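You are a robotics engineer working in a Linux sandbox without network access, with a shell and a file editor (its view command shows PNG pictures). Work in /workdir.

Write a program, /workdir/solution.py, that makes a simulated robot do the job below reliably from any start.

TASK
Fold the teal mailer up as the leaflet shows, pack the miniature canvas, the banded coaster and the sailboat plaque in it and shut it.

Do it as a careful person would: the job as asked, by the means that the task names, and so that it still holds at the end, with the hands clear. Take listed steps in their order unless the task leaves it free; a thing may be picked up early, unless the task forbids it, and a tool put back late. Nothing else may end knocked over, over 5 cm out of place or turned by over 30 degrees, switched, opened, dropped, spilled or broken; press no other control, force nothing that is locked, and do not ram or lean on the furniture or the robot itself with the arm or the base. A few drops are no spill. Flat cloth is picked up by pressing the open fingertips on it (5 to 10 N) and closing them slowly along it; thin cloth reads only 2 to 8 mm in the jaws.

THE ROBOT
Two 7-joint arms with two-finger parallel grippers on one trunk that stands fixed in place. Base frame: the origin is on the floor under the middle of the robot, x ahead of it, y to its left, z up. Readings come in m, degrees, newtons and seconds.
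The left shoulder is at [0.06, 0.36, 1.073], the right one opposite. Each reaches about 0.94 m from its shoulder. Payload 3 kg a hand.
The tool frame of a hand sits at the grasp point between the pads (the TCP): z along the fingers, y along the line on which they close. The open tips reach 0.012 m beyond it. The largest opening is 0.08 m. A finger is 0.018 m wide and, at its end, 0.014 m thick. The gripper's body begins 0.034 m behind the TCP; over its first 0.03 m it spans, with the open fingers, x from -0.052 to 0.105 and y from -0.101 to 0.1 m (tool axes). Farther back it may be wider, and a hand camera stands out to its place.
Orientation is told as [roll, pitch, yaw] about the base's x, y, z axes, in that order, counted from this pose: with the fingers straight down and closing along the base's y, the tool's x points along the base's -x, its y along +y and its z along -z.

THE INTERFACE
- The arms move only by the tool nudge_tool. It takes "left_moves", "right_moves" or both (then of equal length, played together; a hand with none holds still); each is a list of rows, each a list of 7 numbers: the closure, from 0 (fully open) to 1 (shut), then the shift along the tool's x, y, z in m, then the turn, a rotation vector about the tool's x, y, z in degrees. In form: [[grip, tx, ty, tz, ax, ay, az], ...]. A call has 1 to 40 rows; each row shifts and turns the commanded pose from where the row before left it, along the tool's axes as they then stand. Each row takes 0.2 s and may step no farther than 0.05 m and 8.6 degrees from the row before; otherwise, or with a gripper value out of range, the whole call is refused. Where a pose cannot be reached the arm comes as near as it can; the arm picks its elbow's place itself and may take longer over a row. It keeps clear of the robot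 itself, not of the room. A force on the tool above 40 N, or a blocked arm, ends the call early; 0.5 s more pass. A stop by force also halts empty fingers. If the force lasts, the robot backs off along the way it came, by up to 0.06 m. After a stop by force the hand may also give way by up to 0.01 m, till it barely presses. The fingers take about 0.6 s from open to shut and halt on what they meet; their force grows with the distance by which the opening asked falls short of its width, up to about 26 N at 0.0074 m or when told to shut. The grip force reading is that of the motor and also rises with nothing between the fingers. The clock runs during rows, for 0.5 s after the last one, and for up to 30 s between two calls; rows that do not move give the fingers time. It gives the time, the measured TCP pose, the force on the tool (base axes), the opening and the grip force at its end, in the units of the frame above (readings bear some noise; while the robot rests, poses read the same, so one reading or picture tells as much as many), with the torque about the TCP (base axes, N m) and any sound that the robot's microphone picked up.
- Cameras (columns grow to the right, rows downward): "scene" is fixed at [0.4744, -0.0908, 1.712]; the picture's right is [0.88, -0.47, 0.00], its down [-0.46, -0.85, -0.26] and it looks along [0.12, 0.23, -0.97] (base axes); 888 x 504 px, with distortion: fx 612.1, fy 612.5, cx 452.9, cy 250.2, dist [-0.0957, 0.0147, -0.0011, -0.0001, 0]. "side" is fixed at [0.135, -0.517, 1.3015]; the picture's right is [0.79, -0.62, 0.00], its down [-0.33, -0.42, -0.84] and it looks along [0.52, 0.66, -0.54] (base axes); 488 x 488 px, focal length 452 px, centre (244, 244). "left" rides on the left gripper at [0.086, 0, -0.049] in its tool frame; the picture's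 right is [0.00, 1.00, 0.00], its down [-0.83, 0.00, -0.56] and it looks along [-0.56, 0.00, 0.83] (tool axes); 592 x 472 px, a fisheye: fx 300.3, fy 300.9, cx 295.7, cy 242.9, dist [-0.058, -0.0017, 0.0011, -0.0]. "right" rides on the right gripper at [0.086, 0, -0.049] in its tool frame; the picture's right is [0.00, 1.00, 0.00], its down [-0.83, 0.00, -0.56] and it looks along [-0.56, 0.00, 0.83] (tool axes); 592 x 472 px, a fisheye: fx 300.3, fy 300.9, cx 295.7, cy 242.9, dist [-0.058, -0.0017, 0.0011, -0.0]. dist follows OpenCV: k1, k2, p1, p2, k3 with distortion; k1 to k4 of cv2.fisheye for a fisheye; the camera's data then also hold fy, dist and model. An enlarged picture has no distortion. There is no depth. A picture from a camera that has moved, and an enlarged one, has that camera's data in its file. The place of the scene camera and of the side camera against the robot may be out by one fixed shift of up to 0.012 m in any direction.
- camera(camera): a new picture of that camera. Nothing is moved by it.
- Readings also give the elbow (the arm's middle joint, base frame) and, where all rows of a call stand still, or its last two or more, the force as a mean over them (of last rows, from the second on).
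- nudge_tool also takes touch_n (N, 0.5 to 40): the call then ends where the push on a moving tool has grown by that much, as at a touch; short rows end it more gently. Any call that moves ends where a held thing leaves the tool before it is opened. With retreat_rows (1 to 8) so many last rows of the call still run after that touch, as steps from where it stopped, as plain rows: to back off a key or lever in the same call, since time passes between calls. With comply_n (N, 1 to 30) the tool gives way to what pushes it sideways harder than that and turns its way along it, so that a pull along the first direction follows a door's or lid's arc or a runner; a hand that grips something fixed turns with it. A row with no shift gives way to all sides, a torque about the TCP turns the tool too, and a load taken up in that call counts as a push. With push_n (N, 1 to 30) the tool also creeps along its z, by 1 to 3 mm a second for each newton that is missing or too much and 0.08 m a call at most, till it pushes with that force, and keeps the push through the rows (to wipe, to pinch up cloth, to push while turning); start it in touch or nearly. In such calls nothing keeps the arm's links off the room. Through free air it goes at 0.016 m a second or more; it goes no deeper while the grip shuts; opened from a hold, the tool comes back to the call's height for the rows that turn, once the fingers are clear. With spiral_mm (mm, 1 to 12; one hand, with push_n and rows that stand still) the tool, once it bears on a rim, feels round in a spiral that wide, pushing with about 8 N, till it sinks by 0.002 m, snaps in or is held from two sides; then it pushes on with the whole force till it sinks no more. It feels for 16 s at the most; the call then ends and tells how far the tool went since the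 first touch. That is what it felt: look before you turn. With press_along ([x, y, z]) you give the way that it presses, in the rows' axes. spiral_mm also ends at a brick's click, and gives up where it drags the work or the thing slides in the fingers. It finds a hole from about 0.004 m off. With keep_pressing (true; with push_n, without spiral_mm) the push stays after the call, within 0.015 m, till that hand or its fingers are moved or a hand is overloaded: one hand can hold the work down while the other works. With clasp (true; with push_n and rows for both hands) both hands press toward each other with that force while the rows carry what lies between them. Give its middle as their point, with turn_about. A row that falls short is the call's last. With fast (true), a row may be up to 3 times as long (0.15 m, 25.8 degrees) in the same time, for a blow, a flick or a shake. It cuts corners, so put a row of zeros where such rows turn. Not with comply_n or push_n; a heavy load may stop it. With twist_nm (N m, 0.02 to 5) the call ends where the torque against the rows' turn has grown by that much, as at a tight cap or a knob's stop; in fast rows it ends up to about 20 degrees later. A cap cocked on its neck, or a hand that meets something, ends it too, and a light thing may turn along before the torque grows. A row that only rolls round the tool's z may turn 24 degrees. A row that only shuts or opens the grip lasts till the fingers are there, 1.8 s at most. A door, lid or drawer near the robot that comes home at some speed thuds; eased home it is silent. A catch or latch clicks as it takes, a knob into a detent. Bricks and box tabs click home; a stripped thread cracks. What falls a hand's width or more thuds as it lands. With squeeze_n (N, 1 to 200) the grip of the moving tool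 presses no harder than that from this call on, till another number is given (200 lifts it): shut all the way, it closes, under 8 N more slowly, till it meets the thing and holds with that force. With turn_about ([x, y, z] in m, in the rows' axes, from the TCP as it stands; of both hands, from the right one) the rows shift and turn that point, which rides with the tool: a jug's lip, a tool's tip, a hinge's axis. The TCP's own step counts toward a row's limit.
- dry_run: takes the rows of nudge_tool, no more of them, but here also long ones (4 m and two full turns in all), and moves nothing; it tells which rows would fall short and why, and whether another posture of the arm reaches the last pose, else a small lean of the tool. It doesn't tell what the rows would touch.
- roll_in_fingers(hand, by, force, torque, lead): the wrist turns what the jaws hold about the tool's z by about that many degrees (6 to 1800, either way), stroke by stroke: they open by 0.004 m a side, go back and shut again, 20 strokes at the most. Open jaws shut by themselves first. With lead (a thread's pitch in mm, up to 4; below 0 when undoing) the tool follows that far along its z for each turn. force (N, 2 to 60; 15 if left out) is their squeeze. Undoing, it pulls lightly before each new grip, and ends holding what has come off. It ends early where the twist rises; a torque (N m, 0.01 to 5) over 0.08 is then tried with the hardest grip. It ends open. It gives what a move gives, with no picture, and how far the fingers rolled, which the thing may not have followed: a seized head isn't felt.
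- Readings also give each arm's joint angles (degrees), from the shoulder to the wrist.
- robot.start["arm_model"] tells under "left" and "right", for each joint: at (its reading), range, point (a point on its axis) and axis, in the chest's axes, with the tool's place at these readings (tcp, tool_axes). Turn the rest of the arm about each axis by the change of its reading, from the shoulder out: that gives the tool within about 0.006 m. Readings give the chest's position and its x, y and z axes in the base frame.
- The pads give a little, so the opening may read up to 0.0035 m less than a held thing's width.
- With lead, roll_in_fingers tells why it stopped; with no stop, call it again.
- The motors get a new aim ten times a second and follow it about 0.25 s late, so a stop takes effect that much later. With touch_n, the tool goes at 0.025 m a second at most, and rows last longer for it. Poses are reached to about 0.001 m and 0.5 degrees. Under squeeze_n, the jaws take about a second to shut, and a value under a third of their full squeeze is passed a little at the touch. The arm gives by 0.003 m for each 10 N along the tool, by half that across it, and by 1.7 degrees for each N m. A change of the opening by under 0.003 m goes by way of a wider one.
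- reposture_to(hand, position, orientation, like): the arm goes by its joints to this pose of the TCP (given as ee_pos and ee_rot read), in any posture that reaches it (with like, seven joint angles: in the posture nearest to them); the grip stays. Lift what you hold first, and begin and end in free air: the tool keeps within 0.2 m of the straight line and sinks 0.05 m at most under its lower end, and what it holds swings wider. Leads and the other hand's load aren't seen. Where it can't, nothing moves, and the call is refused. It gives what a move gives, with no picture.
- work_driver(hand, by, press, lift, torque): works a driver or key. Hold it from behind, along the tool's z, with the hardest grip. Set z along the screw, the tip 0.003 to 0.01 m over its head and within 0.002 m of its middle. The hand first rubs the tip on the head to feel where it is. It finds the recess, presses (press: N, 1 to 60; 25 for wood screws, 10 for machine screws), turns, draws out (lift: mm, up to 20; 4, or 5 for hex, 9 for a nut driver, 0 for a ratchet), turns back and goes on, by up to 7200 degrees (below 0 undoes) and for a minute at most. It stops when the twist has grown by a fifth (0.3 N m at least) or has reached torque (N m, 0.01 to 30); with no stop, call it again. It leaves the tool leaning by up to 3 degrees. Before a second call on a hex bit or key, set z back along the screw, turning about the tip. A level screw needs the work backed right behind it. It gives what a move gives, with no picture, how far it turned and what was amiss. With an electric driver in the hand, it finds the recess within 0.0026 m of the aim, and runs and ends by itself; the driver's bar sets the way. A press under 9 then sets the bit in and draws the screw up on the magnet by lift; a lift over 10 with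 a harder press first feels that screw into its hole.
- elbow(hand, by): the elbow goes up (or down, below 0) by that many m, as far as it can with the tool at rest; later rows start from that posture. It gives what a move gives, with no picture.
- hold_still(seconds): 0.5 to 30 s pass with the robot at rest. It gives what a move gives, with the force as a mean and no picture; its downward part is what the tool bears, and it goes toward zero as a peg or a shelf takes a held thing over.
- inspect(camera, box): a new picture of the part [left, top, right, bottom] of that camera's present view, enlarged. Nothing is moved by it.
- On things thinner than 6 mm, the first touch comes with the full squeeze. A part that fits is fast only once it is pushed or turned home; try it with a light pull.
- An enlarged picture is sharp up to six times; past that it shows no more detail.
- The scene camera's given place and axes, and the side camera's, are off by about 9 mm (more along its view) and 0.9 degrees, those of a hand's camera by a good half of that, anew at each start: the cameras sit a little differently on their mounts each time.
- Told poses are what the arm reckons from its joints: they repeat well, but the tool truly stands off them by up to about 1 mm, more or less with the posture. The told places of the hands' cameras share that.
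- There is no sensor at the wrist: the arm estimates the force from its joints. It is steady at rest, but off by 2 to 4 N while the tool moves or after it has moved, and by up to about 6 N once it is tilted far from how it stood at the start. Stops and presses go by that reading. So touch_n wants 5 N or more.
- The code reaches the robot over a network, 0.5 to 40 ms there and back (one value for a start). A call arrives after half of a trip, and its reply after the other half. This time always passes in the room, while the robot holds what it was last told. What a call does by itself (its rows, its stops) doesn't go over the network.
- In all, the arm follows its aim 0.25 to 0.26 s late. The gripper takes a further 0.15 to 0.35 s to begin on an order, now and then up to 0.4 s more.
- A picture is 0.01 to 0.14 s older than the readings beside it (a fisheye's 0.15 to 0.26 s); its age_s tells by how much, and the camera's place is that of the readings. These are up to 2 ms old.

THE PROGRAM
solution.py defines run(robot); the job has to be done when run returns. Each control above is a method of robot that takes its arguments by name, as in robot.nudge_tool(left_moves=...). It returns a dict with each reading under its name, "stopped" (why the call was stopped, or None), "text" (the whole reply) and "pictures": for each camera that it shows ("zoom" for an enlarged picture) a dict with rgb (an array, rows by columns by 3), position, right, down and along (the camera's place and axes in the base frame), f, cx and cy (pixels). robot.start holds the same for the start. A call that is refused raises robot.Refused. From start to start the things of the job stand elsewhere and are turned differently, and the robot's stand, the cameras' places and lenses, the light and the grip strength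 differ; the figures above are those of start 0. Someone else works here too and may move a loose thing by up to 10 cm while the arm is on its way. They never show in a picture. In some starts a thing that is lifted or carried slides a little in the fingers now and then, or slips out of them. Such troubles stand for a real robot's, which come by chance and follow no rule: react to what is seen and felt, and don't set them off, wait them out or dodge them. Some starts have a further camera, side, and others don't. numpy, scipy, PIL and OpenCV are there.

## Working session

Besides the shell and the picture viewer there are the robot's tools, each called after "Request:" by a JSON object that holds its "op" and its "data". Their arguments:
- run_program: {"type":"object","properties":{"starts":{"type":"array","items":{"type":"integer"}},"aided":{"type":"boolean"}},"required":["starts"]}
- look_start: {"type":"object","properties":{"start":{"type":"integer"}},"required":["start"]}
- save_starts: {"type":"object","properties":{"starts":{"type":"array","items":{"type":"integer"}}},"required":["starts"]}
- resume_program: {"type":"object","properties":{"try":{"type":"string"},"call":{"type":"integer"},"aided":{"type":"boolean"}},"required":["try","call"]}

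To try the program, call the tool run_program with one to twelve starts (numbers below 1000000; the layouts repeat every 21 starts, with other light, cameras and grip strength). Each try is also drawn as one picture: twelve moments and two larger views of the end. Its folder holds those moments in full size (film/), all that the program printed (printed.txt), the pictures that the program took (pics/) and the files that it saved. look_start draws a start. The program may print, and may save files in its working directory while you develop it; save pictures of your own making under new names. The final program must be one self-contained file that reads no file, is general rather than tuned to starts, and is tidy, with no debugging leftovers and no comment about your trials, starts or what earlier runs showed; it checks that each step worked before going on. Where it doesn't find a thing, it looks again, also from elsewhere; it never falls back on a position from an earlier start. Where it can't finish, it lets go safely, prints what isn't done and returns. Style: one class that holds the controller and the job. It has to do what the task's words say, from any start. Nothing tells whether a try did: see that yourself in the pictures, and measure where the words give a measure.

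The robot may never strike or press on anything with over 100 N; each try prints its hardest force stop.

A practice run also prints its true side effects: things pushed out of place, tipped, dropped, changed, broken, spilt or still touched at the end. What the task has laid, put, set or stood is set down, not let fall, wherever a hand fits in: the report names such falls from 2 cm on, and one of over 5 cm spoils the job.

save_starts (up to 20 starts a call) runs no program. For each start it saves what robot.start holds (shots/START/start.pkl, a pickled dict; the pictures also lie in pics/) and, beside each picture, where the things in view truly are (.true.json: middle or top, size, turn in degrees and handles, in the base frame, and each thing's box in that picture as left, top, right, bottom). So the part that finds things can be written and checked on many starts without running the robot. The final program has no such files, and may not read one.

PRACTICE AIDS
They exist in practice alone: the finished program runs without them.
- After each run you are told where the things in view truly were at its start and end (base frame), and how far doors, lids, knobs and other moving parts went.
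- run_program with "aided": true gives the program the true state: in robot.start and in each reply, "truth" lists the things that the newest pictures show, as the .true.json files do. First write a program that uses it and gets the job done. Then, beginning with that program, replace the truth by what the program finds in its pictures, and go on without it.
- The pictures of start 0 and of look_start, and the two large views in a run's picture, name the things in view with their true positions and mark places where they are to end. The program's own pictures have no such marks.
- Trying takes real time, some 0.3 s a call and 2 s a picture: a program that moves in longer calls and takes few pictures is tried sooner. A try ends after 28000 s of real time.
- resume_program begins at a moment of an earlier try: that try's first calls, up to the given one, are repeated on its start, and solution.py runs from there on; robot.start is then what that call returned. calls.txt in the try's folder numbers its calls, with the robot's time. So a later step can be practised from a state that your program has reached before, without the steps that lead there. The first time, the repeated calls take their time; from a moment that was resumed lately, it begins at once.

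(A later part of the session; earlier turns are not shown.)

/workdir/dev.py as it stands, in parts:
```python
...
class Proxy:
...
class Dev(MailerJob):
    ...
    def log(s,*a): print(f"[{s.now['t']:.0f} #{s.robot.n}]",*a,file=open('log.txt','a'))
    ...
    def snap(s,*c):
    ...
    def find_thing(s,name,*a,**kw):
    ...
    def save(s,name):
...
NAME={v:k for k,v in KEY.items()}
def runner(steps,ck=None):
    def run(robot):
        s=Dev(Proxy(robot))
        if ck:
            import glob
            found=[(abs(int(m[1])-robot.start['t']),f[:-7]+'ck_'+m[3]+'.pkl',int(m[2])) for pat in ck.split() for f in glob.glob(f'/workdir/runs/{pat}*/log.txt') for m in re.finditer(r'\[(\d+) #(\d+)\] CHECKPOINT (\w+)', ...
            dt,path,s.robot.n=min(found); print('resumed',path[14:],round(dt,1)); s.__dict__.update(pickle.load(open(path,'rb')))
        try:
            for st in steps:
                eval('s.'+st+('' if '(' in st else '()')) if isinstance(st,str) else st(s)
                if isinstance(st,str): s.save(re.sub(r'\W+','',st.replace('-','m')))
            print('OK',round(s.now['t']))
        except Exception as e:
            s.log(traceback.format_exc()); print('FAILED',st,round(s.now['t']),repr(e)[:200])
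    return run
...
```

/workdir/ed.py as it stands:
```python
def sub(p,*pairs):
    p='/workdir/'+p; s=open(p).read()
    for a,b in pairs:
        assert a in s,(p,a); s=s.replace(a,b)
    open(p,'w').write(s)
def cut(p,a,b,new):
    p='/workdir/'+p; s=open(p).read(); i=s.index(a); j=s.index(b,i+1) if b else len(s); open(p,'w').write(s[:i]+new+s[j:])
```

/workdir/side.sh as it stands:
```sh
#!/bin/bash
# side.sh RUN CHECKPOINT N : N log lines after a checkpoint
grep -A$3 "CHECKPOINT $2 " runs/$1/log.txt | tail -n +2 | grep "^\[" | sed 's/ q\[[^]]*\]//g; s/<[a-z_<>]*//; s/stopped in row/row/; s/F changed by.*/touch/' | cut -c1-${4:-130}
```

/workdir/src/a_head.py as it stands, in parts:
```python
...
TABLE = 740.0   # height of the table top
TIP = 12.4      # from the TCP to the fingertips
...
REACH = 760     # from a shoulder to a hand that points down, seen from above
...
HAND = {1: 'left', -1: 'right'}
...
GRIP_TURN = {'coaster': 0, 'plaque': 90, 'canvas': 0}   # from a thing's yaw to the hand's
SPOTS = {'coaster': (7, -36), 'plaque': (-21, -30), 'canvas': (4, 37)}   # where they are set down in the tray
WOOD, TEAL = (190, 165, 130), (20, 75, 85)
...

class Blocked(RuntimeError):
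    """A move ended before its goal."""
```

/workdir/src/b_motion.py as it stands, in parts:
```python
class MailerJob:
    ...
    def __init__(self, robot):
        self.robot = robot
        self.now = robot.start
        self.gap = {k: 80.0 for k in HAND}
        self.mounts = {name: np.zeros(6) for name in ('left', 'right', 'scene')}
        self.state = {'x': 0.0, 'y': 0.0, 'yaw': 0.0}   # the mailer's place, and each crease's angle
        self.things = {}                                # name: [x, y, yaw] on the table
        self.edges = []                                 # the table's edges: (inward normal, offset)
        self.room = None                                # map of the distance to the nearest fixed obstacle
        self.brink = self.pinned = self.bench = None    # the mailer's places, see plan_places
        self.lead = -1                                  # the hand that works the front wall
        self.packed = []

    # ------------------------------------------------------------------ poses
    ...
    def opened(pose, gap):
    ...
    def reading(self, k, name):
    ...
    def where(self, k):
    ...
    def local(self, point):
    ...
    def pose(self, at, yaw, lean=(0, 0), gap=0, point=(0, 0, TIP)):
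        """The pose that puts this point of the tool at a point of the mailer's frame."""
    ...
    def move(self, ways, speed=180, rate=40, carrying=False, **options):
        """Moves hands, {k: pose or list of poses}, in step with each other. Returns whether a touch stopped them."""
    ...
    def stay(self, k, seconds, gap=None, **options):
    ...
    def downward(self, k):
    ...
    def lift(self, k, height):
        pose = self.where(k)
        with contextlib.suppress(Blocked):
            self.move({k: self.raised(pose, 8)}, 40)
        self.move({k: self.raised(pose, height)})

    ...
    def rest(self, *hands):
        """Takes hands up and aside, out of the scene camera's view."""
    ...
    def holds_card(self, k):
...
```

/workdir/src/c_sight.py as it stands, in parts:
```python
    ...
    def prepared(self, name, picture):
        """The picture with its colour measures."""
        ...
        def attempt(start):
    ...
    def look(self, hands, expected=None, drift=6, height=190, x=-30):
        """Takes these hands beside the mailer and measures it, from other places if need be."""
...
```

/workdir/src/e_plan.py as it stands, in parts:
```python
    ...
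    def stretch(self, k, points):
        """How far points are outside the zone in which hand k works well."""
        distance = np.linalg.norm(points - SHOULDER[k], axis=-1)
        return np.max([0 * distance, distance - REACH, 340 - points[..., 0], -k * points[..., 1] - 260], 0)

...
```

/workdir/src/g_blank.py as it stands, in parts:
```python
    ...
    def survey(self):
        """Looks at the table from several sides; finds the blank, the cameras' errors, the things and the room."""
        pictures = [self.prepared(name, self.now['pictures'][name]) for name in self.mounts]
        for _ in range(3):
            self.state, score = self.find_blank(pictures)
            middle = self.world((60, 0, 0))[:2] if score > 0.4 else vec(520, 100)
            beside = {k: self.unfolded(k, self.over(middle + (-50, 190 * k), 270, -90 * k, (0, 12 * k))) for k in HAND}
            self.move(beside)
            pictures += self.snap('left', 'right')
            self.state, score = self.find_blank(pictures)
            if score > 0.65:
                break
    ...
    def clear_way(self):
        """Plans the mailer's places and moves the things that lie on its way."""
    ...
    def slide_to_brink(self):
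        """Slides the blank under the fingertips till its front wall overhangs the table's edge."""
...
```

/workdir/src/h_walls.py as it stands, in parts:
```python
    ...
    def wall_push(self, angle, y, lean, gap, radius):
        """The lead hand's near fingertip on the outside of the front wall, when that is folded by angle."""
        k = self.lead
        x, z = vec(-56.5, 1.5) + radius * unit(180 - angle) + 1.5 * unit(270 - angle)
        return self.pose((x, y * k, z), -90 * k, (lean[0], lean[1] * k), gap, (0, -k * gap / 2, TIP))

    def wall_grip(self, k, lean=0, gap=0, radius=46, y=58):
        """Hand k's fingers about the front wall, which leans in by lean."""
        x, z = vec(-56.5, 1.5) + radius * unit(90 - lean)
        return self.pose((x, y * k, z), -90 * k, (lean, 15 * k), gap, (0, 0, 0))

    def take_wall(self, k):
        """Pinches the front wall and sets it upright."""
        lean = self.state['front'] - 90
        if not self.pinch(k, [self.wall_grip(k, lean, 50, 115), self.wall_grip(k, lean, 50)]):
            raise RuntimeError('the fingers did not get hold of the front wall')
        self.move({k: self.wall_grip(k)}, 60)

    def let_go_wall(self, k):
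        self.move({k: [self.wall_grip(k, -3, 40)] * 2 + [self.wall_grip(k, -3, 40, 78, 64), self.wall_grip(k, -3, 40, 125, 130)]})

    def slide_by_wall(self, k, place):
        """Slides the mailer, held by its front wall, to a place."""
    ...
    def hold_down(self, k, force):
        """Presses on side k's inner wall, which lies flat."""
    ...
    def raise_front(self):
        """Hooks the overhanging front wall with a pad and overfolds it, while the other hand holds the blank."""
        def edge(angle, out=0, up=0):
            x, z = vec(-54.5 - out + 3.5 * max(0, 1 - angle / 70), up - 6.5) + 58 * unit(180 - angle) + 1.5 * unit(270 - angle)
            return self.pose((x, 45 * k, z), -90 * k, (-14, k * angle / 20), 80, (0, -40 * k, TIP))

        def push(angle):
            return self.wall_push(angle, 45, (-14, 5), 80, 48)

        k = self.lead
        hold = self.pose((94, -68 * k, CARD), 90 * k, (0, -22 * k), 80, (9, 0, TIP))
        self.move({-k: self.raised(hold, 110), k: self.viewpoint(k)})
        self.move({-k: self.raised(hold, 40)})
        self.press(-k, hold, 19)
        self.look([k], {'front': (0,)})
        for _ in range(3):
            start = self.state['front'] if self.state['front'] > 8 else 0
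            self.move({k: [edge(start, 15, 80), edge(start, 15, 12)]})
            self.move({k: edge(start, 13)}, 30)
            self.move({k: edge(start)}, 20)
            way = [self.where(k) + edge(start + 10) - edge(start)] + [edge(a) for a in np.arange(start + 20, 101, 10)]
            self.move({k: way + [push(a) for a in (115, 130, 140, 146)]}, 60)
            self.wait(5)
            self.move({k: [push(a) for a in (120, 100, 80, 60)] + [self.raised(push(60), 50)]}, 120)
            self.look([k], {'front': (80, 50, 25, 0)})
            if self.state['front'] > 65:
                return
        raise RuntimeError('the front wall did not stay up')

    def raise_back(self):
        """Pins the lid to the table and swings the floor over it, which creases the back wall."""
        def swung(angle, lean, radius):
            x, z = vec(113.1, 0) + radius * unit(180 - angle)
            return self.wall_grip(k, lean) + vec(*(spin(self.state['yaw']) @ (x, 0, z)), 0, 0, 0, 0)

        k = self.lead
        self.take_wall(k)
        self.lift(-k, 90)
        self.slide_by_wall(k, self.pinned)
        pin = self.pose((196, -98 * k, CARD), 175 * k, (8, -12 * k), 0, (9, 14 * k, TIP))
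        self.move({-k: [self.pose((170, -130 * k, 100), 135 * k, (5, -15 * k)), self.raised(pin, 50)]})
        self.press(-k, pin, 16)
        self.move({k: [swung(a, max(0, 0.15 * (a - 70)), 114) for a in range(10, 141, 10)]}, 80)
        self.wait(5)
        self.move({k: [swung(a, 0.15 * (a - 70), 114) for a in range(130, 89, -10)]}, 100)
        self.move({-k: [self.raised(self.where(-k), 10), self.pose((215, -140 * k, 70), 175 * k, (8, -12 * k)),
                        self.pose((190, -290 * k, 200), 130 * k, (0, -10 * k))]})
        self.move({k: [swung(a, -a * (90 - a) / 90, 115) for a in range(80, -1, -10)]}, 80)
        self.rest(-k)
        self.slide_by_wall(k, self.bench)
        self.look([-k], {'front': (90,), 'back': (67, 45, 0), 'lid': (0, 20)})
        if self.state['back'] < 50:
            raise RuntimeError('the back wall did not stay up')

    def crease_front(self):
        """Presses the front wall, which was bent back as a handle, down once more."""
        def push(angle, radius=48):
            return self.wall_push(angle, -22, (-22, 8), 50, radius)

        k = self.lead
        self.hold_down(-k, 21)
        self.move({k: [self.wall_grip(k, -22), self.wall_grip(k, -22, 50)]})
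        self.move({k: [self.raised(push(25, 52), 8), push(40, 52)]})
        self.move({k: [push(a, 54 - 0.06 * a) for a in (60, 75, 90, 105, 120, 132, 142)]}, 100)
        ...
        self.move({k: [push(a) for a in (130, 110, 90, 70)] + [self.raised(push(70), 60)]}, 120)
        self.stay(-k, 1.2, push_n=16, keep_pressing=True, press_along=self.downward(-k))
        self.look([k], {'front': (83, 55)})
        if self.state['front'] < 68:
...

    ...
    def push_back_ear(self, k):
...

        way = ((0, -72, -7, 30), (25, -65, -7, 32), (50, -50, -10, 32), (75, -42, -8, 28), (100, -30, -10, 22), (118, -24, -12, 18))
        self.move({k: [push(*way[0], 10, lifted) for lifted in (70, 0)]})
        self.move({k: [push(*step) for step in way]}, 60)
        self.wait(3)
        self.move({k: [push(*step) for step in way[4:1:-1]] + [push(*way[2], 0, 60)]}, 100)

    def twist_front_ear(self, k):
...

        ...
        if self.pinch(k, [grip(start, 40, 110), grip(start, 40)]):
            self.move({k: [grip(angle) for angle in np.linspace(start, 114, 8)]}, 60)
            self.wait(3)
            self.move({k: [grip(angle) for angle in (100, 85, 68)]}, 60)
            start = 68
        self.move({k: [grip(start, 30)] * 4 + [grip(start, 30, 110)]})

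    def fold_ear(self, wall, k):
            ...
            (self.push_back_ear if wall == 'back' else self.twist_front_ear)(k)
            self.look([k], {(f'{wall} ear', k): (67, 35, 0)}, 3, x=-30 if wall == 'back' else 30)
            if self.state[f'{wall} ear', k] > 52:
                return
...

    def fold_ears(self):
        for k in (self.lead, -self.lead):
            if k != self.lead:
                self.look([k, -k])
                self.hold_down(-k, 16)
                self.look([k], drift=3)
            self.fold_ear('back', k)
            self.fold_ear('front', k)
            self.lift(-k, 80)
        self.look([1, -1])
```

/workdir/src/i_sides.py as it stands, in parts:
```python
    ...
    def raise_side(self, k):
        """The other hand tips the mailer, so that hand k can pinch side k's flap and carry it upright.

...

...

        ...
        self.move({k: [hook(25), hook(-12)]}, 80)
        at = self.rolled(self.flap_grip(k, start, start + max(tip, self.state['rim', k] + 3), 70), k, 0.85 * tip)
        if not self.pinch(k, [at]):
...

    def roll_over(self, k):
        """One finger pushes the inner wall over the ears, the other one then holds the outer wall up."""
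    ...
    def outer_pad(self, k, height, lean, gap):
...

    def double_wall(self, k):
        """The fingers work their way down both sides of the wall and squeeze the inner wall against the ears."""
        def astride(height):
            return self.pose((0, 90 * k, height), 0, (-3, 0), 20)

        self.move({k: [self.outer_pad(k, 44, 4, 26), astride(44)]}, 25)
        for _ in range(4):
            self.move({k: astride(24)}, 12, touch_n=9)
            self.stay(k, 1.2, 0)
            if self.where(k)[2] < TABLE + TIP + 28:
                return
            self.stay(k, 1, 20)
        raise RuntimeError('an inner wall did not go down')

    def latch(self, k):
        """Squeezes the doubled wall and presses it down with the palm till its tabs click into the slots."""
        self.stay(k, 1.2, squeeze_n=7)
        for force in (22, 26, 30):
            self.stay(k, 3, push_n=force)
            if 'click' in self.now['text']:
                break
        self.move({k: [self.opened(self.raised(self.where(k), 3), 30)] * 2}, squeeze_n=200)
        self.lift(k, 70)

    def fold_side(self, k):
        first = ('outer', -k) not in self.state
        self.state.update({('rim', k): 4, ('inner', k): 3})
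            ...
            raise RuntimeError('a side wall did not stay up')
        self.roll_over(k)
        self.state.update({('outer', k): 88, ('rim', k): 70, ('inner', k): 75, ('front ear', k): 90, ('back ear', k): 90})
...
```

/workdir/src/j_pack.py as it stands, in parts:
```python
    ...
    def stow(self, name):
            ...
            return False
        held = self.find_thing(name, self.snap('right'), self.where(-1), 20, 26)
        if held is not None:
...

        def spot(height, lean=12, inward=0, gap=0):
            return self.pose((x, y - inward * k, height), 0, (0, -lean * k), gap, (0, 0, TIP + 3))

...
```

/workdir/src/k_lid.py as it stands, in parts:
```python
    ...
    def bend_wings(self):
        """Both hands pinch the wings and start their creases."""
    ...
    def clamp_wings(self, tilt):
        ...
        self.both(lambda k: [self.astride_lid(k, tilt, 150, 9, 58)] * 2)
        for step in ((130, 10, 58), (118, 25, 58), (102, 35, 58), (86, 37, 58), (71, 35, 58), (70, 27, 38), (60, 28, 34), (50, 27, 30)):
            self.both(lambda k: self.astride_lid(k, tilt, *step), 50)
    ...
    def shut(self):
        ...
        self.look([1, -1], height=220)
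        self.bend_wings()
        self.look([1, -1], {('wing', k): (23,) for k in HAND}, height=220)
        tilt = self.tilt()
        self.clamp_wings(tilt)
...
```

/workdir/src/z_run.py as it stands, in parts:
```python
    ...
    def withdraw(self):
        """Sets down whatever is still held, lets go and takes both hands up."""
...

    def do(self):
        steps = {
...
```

```bash
cd /workdir; grep PLAN runs/113_start12/log.txt; grep "^\[" runs/113_start12/log.txt | tail -5 | cut -c1-330; echo; ./side.sh 113_start10 pack_all 60 200 | tail -22; grep -h "40 N\|limit" runs/113_start{10,14,20}/log.txt | cut -c1-170
```

```text
[26 #20] PLAN [453.4082 157.4243 -39.0283] [416.5 170.    0. ] [420. 170.   0.] [560. 150.   0.]
[110 #69]   press<raise_back |L [189 84 12] F[ 0 -1 2] op0.0 q[ 25 37 -16 116 38 40 -195]
[113 #70]   press<raise_back |L [189 83 7] F[ 0 -1 4] op0.0 q[ 25 38 -16 116 37 40 -195] stopped in row 10 (left hand): F changed by as much as was a
[114 #71]   stay<press |L [189 83 5] F[-6 -1 16] op0.0 q[ 25 38 -16 116 37 39 -195]
[120 #72]   raise_back<<module> |R [121 -56 136] F[ 0 -5 6] op2.7 q[ 10 39 36 102 -8 41 -46] right hand out of reach: row 25 (row 25: the arm would meet the other arm; short by 0.008 m and 1.0 degrees)
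[120 #72] Traceback (most recent call last):

[564 #370]   both |L [ 47 127 161] F[ 0 -1 -1] op29.7 |R [ 47 -129 160] F[-2 1 -1] op29.7
[566 #371]   look |L [-31 180 220] F[ 0 -1 -1] op79.9 |R [ -30 -180 220] F[-2 2 0] op79.4
[567 #375] FIT shut True x=492 y=69(-2) yaw=0 Rt=83(+4) Ri=97(-3) Li=97(+5) Lo=86(-3) wL=23 wR=24
[570 #376]   both |L [ 86 150 129] F[ 2 0 -2] op58.1 |R [ 85 -150 128] F[ 0 4 -4] op57.5
[571 #377]   both |L [ 84 130 129] F[-1 2 -1] op58.1 |R [ 84 -131 128] F[ 0 1 -4] op57.5
[572 #378]   both |L [ 69 119 128] F[ 1 1 -1] op58.1 |R [ 70 -118 129] F[ 0 1 -4] op57.5
[572 #379]   both |L [ 59 101 129] F[ 2 1 -2] op58.1 |R [ 58 -101 129] F[-1 1 -3] op57.5
[573 #380]   both |L [ 57 86 130] F[ 0 1 -3] op58.1 |R [ 58 -86 129] F[ 0 1 -3] op57.5
[574 #381]   both |L [ 59 71 129] F[ 0 1 -2] op58.1 |R [ 58 -71 130] F[-2 2 -2] op57.5
[576 #382]   both |L [ 57 70 130] F[ 1 1 -2] op38.3 |R [ 58 -70 129] F[-2 2 -1] op37.8
[578 #383]   both |L [ 53 60 129] F[-3 2 -3] op34.8 |R [ 56 -61 130] F[ 1 2 -1] op45.6
[579 #384]   both |L [ 53 49 130] F[-4 2 -3] op30.5 |R [ 53 -50 130] F[3 2 0] op40.5
[582 #385]   both |L [ 64 51 129] F[-4 3 -1] op5.7 |R [ 64 -51 130] F[ 2 -1 2] op41.8
[585 #386]   stay |L [ 63 50 129] F[-2 -3 -1] op76.7
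[587 #387]   let_go_wing |L [ 45 130 129] F[ 0 -1 -2] op76.4
[589 #388]   look |L [-30 180 220] F[-1 0 -1] op79.9
[590 #391] FIT shut False x=492(+11) y=69(+49) yaw=0(-31) lid=4 eRB=84(-6) Rt=83(+4) Ri=97(-3) wL=93(-5) wR=172(+23)
[591 #392]   look |L [-62 180 260] F[ 0 0 -2] op79.9
[592 #395] FIT shut True x=480 y=21 yaw=31 lid=3 eRB=84(-6) eLF=87 Rt=83(+4) Ri=97(-3) wL=93(-5) wR=172(+22)
[596 #396]   fold_tuck |L [113 1 201] F[1 0 0] op40.0
[598 #397]   fold_tuck |L [ 69 -4 200] F[ 7 -2 9] op39.7 row 10 (left hand): F passed its limit at 46 N (t
[598 #397] Traceback (most recent call last):
[89 #53]   slide_to_brink<<module> |L [ 18 146 5] F[ 0 1 -1] op79.9 q[ 7 16 3 160 -61 18 -14] stopped in row 10 (left hand): F passed its limit at 40 N (t
[103 #64]   slide_to_brink<<module> |L [ 11 132 5] F[0 1 0] op79.9 q[ 4 16 6 158 -64 19 -16] stopped in row 9 (left hand): F passed its limit at 40 N (th
[598 #397]   fold_tuck<shut |L [ 69 -4 200] F[ 7 -2 9] op39.7 q[ 21 16 8 115 15 57 -39] stopped in row 10 (left hand): F passed its limit at 46 N (t
dev.Blocked: stopped in row 10 (left hand): the force on the tool passed its limit at 46 N (the readings are from after the stop); the commanded pose is now the measured 
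[111 #58]   slide_to_brink<<module> |L [-19 127 5] F[ 0 -1 0] op80.1 q[ 70 21 -39 164 -3 8 -56] stopped in row 11 (left hand): F passed its limit at 40 N (t
[376 #222]   double_wall<fold_side |R [ 1 -88 46] F[-1 -3 2] op23.0 q[ 44 34 -8 116 7 27 31] stopped in row 4 (left hand): F passed its limit at 40 N (th
dev.Blocked: stopped in row 4 (left hand): the force on the tool passed its limit at 40 N (the readings are from after the stop); the commanded pose is now the measured o
[40 #25]   slide_to_brink<<module> |L [ 9 125 5] F[-2 0 1] op79.9 q[ 0 16 10 159 -61 21 -13] stopped in row 10 (left hand): F passed its limit at 40 N (t
```

```bash
cd /workdir; grep -B3 -A14 "THING canvas" runs/113_start0/log.txt | tail -26 | grep "^\[" | sed 's/ q\[[^]]*\]//g; s/stopped in row/row/; s/F changed by.*/touch/' | cut -c1-130 | head -19;  grep -h "set_down" runs/113_start{0,2,10,17}/log.txt | grep -v stay | sed 's/ q\[[^]]*\]//g; s/stopped in row/row/; s/F changed by.*/touch/' | cut -c12-100 | awk 'NR%2==0'
```

```text
[472 #309]   pick<pack |R [ 211 -241 3] F[-1 0 0] op51.5
[473 #310]   carry<pick |R [ 210 -241 28] F[0 1 0] op51.5
[476 #311]   carry<stow |R [ -19 -189 30] F[ 1 -1 0] op51.5
[477 #313] THING canvas 0.68 [558.4188 -69.852    2.    ] [ 9.4188 -0.852  -1.    ]
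[480 #314]   carry<stow |R [-4 36 72] F[ 0 -1 0] op51.5
[481 #315]   carry<stow |R [-4 33 33] F[1 0 0] op51.5
[482 #316]   carry<set_down |R [-3 36 29] F[-2 -3 9] op51.5
[483 #317]   carry<set_down |R [-3 36 29] F[0 0 2] op51.5 row 4 (right hand): touch
[485 #318]   stay<set_down |R [-4 36 30] F[ 0 -1 4] op60.3
[486 #319]   stow<pack |R [-5 30 76] F[ 0 0 -1] op60.5
[487 #320]   in_tray<pack |R [ -5 0 125] F[-1 1 0] op79.9
[488 #322] THING canvas 0.76 [554.4181 157.3374   2.    ] [ 0.4181  0.3374 -1.    ]
[489 #325] FIT pack_all True x=562 y=121 yaw=2 Lt=85(-4) Li=97(+7)
[489 #325] CHECKPOINT pack_all 325 {'x': 562, 'y': 121, 'yaw': 2, 'F': 89, 'B': 84, 'Lo': 90, 'Lt': 89, 'Li': 90, 'Rt': 82, 'Ri': 
[493 #326]   rest<shift_tray |R [ 26 -582 280] F[-1 1 1] op79.9
[496 #327]   travel<shift_tray |L [-57 54 104] F[ 1 1 -1] op49.8
[497 #328]   pinch<take_wall |L [-57 55 36] F[ 1 1 -1] op49.8
[498 #329]   pinch<take_wall |L [-59 55 36] F[ 1 0 -3] op2.8
[499 #330]   take_wall<shift_tray |L [-56 55 36] F[ 0 1 -1] op2.8
  carry<set_down |R [ 5 -36 11] F[ 1 -1 1] op51.8 row 10 (right hand): touch
  carry<set_down |R [-25 -30 12] F[0 0 3] op63.4
  carry<set_down |R [-3 36 29] F[0 0 2] op51.5 row 4 (right hand): touch
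  carry<set_down |R [ 7 -35 12] F[-1 0 0] op51.5 row 10 (right hand): touch
  carry<set_down |R [-23 -29 13] F[-2 1 2] op63.2
  carry<set_down |R [ 5 36 11] F[0 1 2] op51.2
carry<set_down |R [-296 -63 4] F[1 0 1] op51.8 row 9 (right hand): touch
  carry<set_down |R [ 7 -35 11] F[-1 1 0] op51.8
  carry<set_down |R [-23 -29 12] F[-1 1 2] op63.2 row 9 (right hand): touch
  carry<set_down |R [ 5 37 11] F[-4 0 3] op51.3
carry<set_down |R [-172 -266 4] F[-1 -3 0] op52.0 row 9 (right hand): touch
  carry<set_down |R [ 5 -35 11] F[ 1 -2 2] op52.0 row 10 (right hand): touch
  carry<set_down |R [-24 -29 15] F[-1 -1 1] op63.2 row 8 (right hand): touch
  carry<set_down |R [ 3 36 12] F[-1 -1 1] op51.2 row 9 (right hand): touch
```

```bash
cd /workdir; grep -h -A1 "carry<stow.*-1[89][0-9] " runs/11[13]_start*/log.txt | grep THING | cut -d' ' -f3- | sed 's/  */ /g' | sort
```

```text
THING canvas 0.68 [558.4188 -69.852 2. ] [ 9.4188 -0.852 -1. ]
THING canvas 0.76 [525.2 -60.9 0. ] [ 3.2 -0.9 -1. ]
THING canvas 0.76 [531.5001 -55.0087 181. ] [-1.4999 0.9913 -1. ]
THING canvas 0.78 [525.2 -40.1 180. ] [ 1.2 0.9 -1. ]
THING canvas 0.79 [461.9001 -99.8087 181. ] [ 3.9001 0.1913 -1. ]
THING coaster 0.66 [525.4 -60.8 0. ] [ 4.4 -0.8 116. ]
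THING coaster 0.66 [551.1 -72.5 0. ] [ 4.1 0.5 -118. ]
THING coaster 0.8 [ 461.2 -100.8 0. ] [ 4.2 0.2 168. ]
THING coaster 0.82 [523.9 -42.6 0. ] [ 2.9 0.4 166. ]
THING coaster 0.85 [ 406.9 -112.3 0. ] [ -0.1 -0.3 171. ]
THING coaster 0.86 [532.5 -57.9 0. ] [ 0.5 1.1 -173. ]
THING plaque 0.61 [554.8576 -73.8162 272. ] [ 4.8576 -1.8162 -1. ]
THING plaque 0.63 [535.3087 -54.8912 91. ] [2.3087 2.1088 0. ]
THING plaque 0.65 [ 414.0087 -110.5912 91. ] [3.0087 1.4088 0. ]
THING plaque 0.69 [463.6 -98.2 91. ] [5.6 0.8 0. ]
THING plaque 0.71 [524.7 -43. 269. ] [ 2.7 -1. -1. ]
THING plaque 0.71 [526.4 -59.8 91. ] [ 5.4 1.2 -1. ]
```

```bash
cd /workdir; python3 - <<'E'
from ed import *
cut('src/j_pack.py',"        held = self.find_thing(name, self.snap('right')","\n        def spot(","""        if name == 'plaque':   # it has the least room, so a slide in the fingers counts
            held = self.find_thing(name, self.snap('right'), self.where(-1), 20, 26)
            if held is not None:
                x -= np.clip(self.local((*held[:2], TABLE))[0] + 17, -8, 12)
""")
sub('src/a_head.py',("'plaque': (-21, -30)","'plaque': (-24, -30)"))
sub('src/k_lid.py',("(60, 28, 34), (50, 27, 30)","(60, 27, 31), (50, 28, 31)"))
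sub('src/e_plan.py',("distance - REACH, 340","distance - REACH, 345 - distance, 340"))
sub('src/h_walls.py',
("""    def wall_grip(self, k, lean=0, gap=0, radius=46, y=58):
        \"\"\"Hand k's fingers about the front wall, which leans in by lean.\"\"\"
""","""    def wall_grip(self, k, lean=0, gap=0, radius=46, out=0):
        \"\"\"Hand k's fingers about the front wall, which leans in by lean; clear of the ear once that is folded.\"\"\"
        y = (58 if ('front ear', k) in self.state else 70) + out
"""),
("self.wall_grip(k, -3, 40, 78, 64), self.wall_grip(k, -3, 40, 125, 130)","self.wall_grip(k, -3, 40, 78, 6), self.wall_grip(k, -3, 40, 125, 72)"),
("""        self.move({k: [swung(a, max(0, 0.15 * (a - 70)), 114) for a in range(10, 141, 10)]}, 80)
""","""        with contextlib.suppress(Blocked):
            self.move({k: [swung(a, max(0, 0.15 * (a - 70)), 114) for a in range(10, 141, 10)]}, 80)
"""),
("(100, -30, -10, 22), (118, -24, -12, 18))","(100, -30, -10, 22),\n               (118, -24, -12, 18), (134, -20, -14, 14))"),
("for step in way[4:1:-1]] + [push(*way[2], 0, 60)]","for step in way[5:2:-1]] + [push(*way[3], 4, 60)]"),
("np.linspace(start, 114, 8)","np.linspace(start, 136, 9)"),
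("(100, 85, 68)]}, 60)\n            start = 68","(120, 100, 82)]}, 60)\n            start = 82"),
("(67, 35, 0)","(80, 55, 30, 0)"),("ear', k] > 52","ear', k] > 66"))
sub('src/i_sides.py',("k, 0.85 * tip)","k, tip)"))
cut('src/i_sides.py',"    def double_wall(self, k):","    def latch(",'''    def double_wall(self, k):
        """The inner finger draws the inner wall against the ears while the outer one keeps the outer wall upright."""
        def astride(height):
            return self.pose((0, 90 * k, height), 0, (-3, 0), 20)

        self.move({k: self.outer_pad(k, 44, 4, 28)}, 25)
        for _ in range(6):
            self.stay(k, 1, self.reading(k, 'opening') * 1000 - 8)
            gap = self.reading(k, 'opening') * 1000
            self.move({k: self.opened(self.outer_pad(k, 44, 0, gap), self.gap[k])}, 25)
            if gap < 15:
                break
        else:
            raise RuntimeError('an inner wall did not go down')
        for _ in range(3):
            self.stay(k, 1, 20)
            self.move({k: astride(24)}, 12, touch_n=12)
            self.stay(k, 1.2, 0)
            if self.where(k)[2] < TABLE + TIP + 30:
                break

''')
E
grep -n "wall_grip(" src/*.py | grep -E ", [0-9]+, [0-9]+, [0-9]+, [0-9]+\)" ; python3 -c "import dev"; sed -n 1,25p geo.py | cut -c1-200
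```

```text
src/h_walls.py:73:            return self.wall_grip(k, lean) + vec(*(spin(self.state['yaw']) @ (x, 0, z)), 0, 0, 0, 0)
"""offline clearance model: card panels (mailer frame, mm) against a hand"""
from lib import *
def _pan():
    P={}
    def add(n,par,hp,ax,poly): P[n]=(par,A(*hp,1.5),A(*ax,0),np.array(poly,float))
    add('base',None,(0,0),(1,0),[(-56.5,-93),(56.6,-93),(56.6,93),(-56.5,93)])
    add('F','base',(-56.5,0),(0,1),[(-114.5,-90),(-56.5,-90),(-56.5,90),(-114.5,90)])
    add('B','base',(56.6,0),(0,-1),[(114.6,-90),(56.6,-90),(56.6,90),(114.6,90)])
    add('lid','B',(114.6,0),(0,-1),[(114.6,-82),(224,-82),(224,82),(114.6,82)])
    add('tuck','lid',(224,0),(0,-1),[(224,-78),(254,-78),(270,-72),(276,-56),(276,56),(270,72),(254,78),(224,78)])
    for S,s in (('L',1),('R',-1)):
        m=lambda p:[(x,y*s) for x,y in p]
        add(S+'o','base',(0,93.3*s),(s,0),m([(-58.5,93.3),(58.5,93.3),(58.5,151.3),(-58.5,151.3)]))
        add(S+'t',S+'o',(0,151.3*s),(s,0),m([(-56,151.3),(56,151.3),(56,158.1),(-56,158.1)]))
        add(S+'i',S+'t',(0,158.1*s),(s,0),m([(-54,158.1),(54,158.1),(51,217),(-51,217)]))
        for E,e in (('F',-1),('B',1)):
            add('e'+S+E,E,(0,90*s),(s,0),m([(60*e,90),(113*e,90),(111*e,117),(98*e,142.5),(60*e,142.5)]))
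        add('w'+S,'lid',(0,82*s),(s,0),m([(117,82),(121,98),(137,115),(165,131),(200,131),(218,82)]))
    return P
PAN=_pan()
def _pts(poly):
    e=np.vstack([np.linspace(a,b,int(np.linalg.norm(b-a)/3)+2) for a,b in zip(poly,np.roll(poly,-1,0))])
    lo,hi=poly.min(0),poly.max(0); g=np.stack(np.meshgrid(np.arange(lo[0],hi[0],6),np.arange(lo[1],hi[1],6)),-1).reshape(-1,2)
    p=np.vstack([e,g[[cv2.pointPolygonTest(poly.astype(np.float32),tuple(map(float,x)),False)>0 for x in g]]]); return np.c_[p,np.full(len(p),1.5)]
PTS={n:_pts(v[3]) for n,v in PAN.items()}
```

```bash
cd /workdir; python3 - <<'E'
from ed import *
cut('src/z_run.py',"    def do(self):","\n\ndef run(",'''    def attempt(self, step, creases):
        """Does a step. After a failure it lets go, measures the creases worked on and takes the step up again."""
        for tries_left in (2, 1, 0):
            try:
                return step()
            except (RuntimeError, self.robot.Refused) as error:
                if not tries_left:
                    raise
                print(f'Trying again: {error}.')
            self.withdraw()
            if creases:
                self.look([1, -1], {name: (self.state.get(name, 0), 5, 30, 55, 85) for name in creases}, 15, 220)

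    def steps(self):
        """name: (what does it, the creases that it works on)."""
        def side(k):
            return lambda: self.fold_side(k), [(name, k) for name in ('outer', 'rim', 'inner')] + ['front', 'back']

        return {
            'slide the blank to the edge': (self.lay_out, []),
            'raise the front wall': (self.raise_front, ['front']),
            'raise the back wall': (self.raise_back, ['back', 'front', 'lid']),
            'set the front crease': (self.crease_front, ['front']),
            'fold the ears': (self.fold_ears, [(ear, k) for ear in ('front ear', 'back ear') for k in HAND]),
            'fold the right side': side(-1),
            'fold the left side': side(1),
            'pack the things': (self.pack_all, ['lid']),
            'shut the lid': (self.shut, ['lid', 'tuck', ('wing', 1), ('wing', -1)]),
        }

    def do(self):
        steps = self.steps()
        for number, (step, creases) in enumerate(steps.values()):
            try:
                self.attempt(step, creases)
            except (RuntimeError, self.robot.Refused) as error:
                print(f"Stopped: {error}. Not done: {', '.join(list(steps)[number:])}.")
                break
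        else:
            print('The mailer is folded, packed and shut.')
        self.withdraw()
''')
sub('src/g_blank.py',("""        pictures = [self.prepared(name, self.now['pictures'][name]) for name in self.mounts]
""","""        pictures = self.snap(*self.mounts)
"""))
open('src/g_blank.py','a').write('''

    def lay_out(self):
        self.survey()
        self.clear_way()
        self.slide_to_brink()
''')
sub('src/h_walls.py',("58 if ('front ear', k) in self.state else 70","58 if self.state.get(('front ear', k), 0) > 30 else 70"),
("""        k = self.lead
        self.hold_down(-k, 21)
        self.move({k: [self.wall_grip(k, -22)""","""        k = self.lead
        if not self.holds_card(k):
            self.take_wall(k)
        self.hold_down(-k, 21)
        self.move({k: [self.wall_grip(k, -22)"""),
("""        self.stay(-k, 1.2, push_n=16, keep_pressing=True, press_along=self.downward(-k))
        self.look([k], {'front': (83, 55)})""","""        self.lift(-k, 80)
        self.look([k, -k], {'front': (83, 55)})"""),
("""        for _ in range(3):
            (self.push_back_ear if wall == 'back' else self.twist_front_ear)(k)
            self.look([k], {(f'{wall} ear', k): (80, 55, 30, 0)}, 3, x=-30 if wall == 'back' else 30)
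            if self.state[f'{wall} ear', k] > 66:
                return
        raise RuntimeError(f'a {wall} ear did not stay folded')""","""        ear = f'{wall} ear', k
        for tries in itertools.count():
            if self.state.get(ear, 0) > (66 if tries < 2 else 52):
                return
            if tries == 3:
                raise RuntimeError(f'a {wall} ear did not stay folded')
            (self.push_back_ear if wall == 'back' else self.twist_front_ear)(k)
            self.look([k], {ear: (80, 55, 30, 0)}, 3, x=-30 if wall == 'back' else 30)"""),
("""            if k != self.lead:
                self.look([k, -k])
                self.hold_down(-k, 16)
                self.look([k], drift=3)
""","""            self.hold_down(-k, 16)
            self.look([k], drift=3)
"""),
("""            self.lift(-k, 80)
        self.look([1, -1])""","""            self.lift(-k, 80)
            self.look([1, -1])"""))
cut('src/i_sides.py',"        first = ('outer', -k) not in self.state","        self.roll_over(k)","""        first = self.state.get(('outer', -k), 0) < 80
        self.state = {('outer', k): 0, ('rim', k): 4, ('inner', k): 3, **self.state}
        for tries in itertools.count():
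            if self.state['outer', k] > 37:
                break
            if tries == 4:
                raise RuntimeError('a side wall did not stay up')
            self.take_wall(-k)
            held = self.raise_side(k)
            self.look([k], {('outer', k): (50, 25, 5), ('rim', k): (10, 45)}, 4)
            if not held or self.state['outer', k] <= 37:
                self.let_go_wall(-k)
                self.look([1, -1], {('outer', k): (self.state['outer', k],), 'front': (85,)})
        if not self.holds_card(-k):
            self.take_wall(-k)
""")
sub('src/h_walls.py',("""        self.move({k: self.wall_grip(k)}, 60)
""","""        self.move({k: self.wall_grip(k)}, 60)
        self.state['front'] = 90
"""))
sub('src/k_lid.py',("""        self.bend_wings()
        self.look([1, -1], {('wing', k): (23,) for k in HAND}, height=220)
""","""        if all(self.state.get(('wing', k), 0) < 15 for k in HAND):
            self.bend_wings()
            self.look([1, -1], {('wing', k): (23,) for k in HAND}, height=220)
"""))
sub('src/a_head.py',("        self.packed = []\n",""),("""


class Blocked(RuntimeError):
    \"\"\"A move ended before its goal.\"\"\"
""","""
class Blocked(RuntimeError):
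    \"\"\"A move ended before its goal.\"\"\"
""")) if False else None
cut('dev.py',"def runner(",None,'''def runner(steps=None,ck=None):
    def run(robot):
        s=Dev(Proxy(robot))
        if ck:
            import glob
            found=[(abs(int(m[1])-robot.start['t']),f[:-7]+'ck_'+m[3]+'.pkl',int(m[2])) for pat in ck.split() for f in glob.glob(f'/workdir/runs/{pat}*/log.txt') for m in re.finditer(r'\\[(\\d+) #(\\d+)\\] CHECKPOINT (\\w+)',open(f).read())]
            dt,path,s.robot.n=min(found); print('resumed',path[14:],round(dt,1)); s.__dict__.update(pickle.load(open(path,'rb')))
        table=dict(zip(ALL,s.steps().values()))
        def logged(step):
            def f():
                try: return step()
                except Exception: s.log('EXC',traceback.format_exc()); raise
            return f
        try:
            for st in steps or ALL:
                if st in table: s.attempt(logged(table[st][0]),table[st][1]); s.save(st)
                else: eval('s.'+st)
            if st=='shut': s.withdraw()
            print('OK',round(s.now['t']))
        except Exception as e:
            s.log(traceback.format_exc()); print('FAILED',st,round(s.now['t']),repr(e)[:200])
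    return run
ALL=['lay_out','raise_front','raise_back','crease_front','fold_ears','fold_sidem1','fold_side1','pack_all','shut']
''')
E
cat build.py; grep -n "packed\b" src/*.py; tail -c 300 src/a_head.py | head -0; ./stub.sh "dev.ALL" ""; python3 -c "import dev"; grep -n "def fold_side" -A42 src/i_sides.py | tail -26
```

```text
import glob
def source(): return ''.join(open(f).read() for f in sorted(glob.glob('/workdir/src/*.py')))
if __name__=='__main__': open('/workdir/solution.py','w').write(source())
src/b_motion.py:15:        self.packed = []
src/j_pack.py:93:        raise RuntimeError(f'the {name} could not be packed')
src/z_run.py:56:            print('The mailer is folded, packed and shut.')
110-            if tries == 4:
111-                raise RuntimeError('a side wall did not stay up')
112-            self.take_wall(-k)
113-            held = self.raise_side(k)
114-            self.look([k], {('outer', k): (50, 25, 5), ('rim', k): (10, 45)}, 4)
115-            if not held or self.state['outer', k] <= 37:
116-                self.let_go_wall(-k)
117-                self.look([1, -1], {('outer', k): (self.state['outer', k],), 'front': (85,)})
118-        if not self.holds_card(-k):
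119-            self.take_wall(-k)
120-        self.roll_over(k)
121-        self.state.update({('outer', k): 88, ('rim', k): 70, ('inner', k): 75, ('front ear', k): 90, ('back ear', k): 90})
122-        if first:
123-            self.let_go_wall(-k)
124-            self.look([-k], {'back': (self.state['back'], 80), ('rim', k): (70,), ('inner', k): (75,)}, 4)
125-            self.hold_back_wall(-k)
126-        self.double_wall(k)
127-        if first:
128-            self.lift(-k, 60)
129-        else:
130-            self.let_go_wall(-k)
131-        self.latch(k)
132-        self.state.update({'front': 87, 'back': 83, ('outer', k): 90, ('rim', k): 83, ('inner', k): 97})
133-        self.look([1, -1], {('outer', k): (90, 60), ('rim', k): (83, 55), ('inner', k): (97, 60)})
134-        if self.state['outer', k] < 84:
135-            raise RuntimeError('a side wall did not latch')
```

```bash
cd /workdir; python3 - <<'E'
from ed import *
sub('src/b_motion.py',("        self.packed = []\n",""))
sub('src/h_walls.py',("self.look([k], {'front': (0,)})","self.look([k], {'front': (self.state.get('front', 0),)})"),
("""    def raise_back(self):
        \"\"\"Pins the lid""","""    def swing_floor(self, k):
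        \"\"\"Pins the lid"""),
("""        k = self.lead
        self.take_wall(k)
        self.lift(-k, 90)
        self.slide_by_wall(k, self.pinned)
""","""        self.slide_by_wall(k, self.pinned)
"""),
("""        self.rest(-k)
        self.slide_by_wall(k, self.bench)
""","""
    def raise_back(self):
        k = self.lead
        self.take_wall(k)
        self.lift(-k, 90)
        if self.state.get('back', 0) < 40:
            self.swing_floor(k)
        self.rest(-k)
        self.slide_by_wall(k, self.bench)
"""),("if self.state['back'] < 50:","if self.state['back'] < 40:"))
E
python3 -c "import dev"
```

```text
(no output)
```

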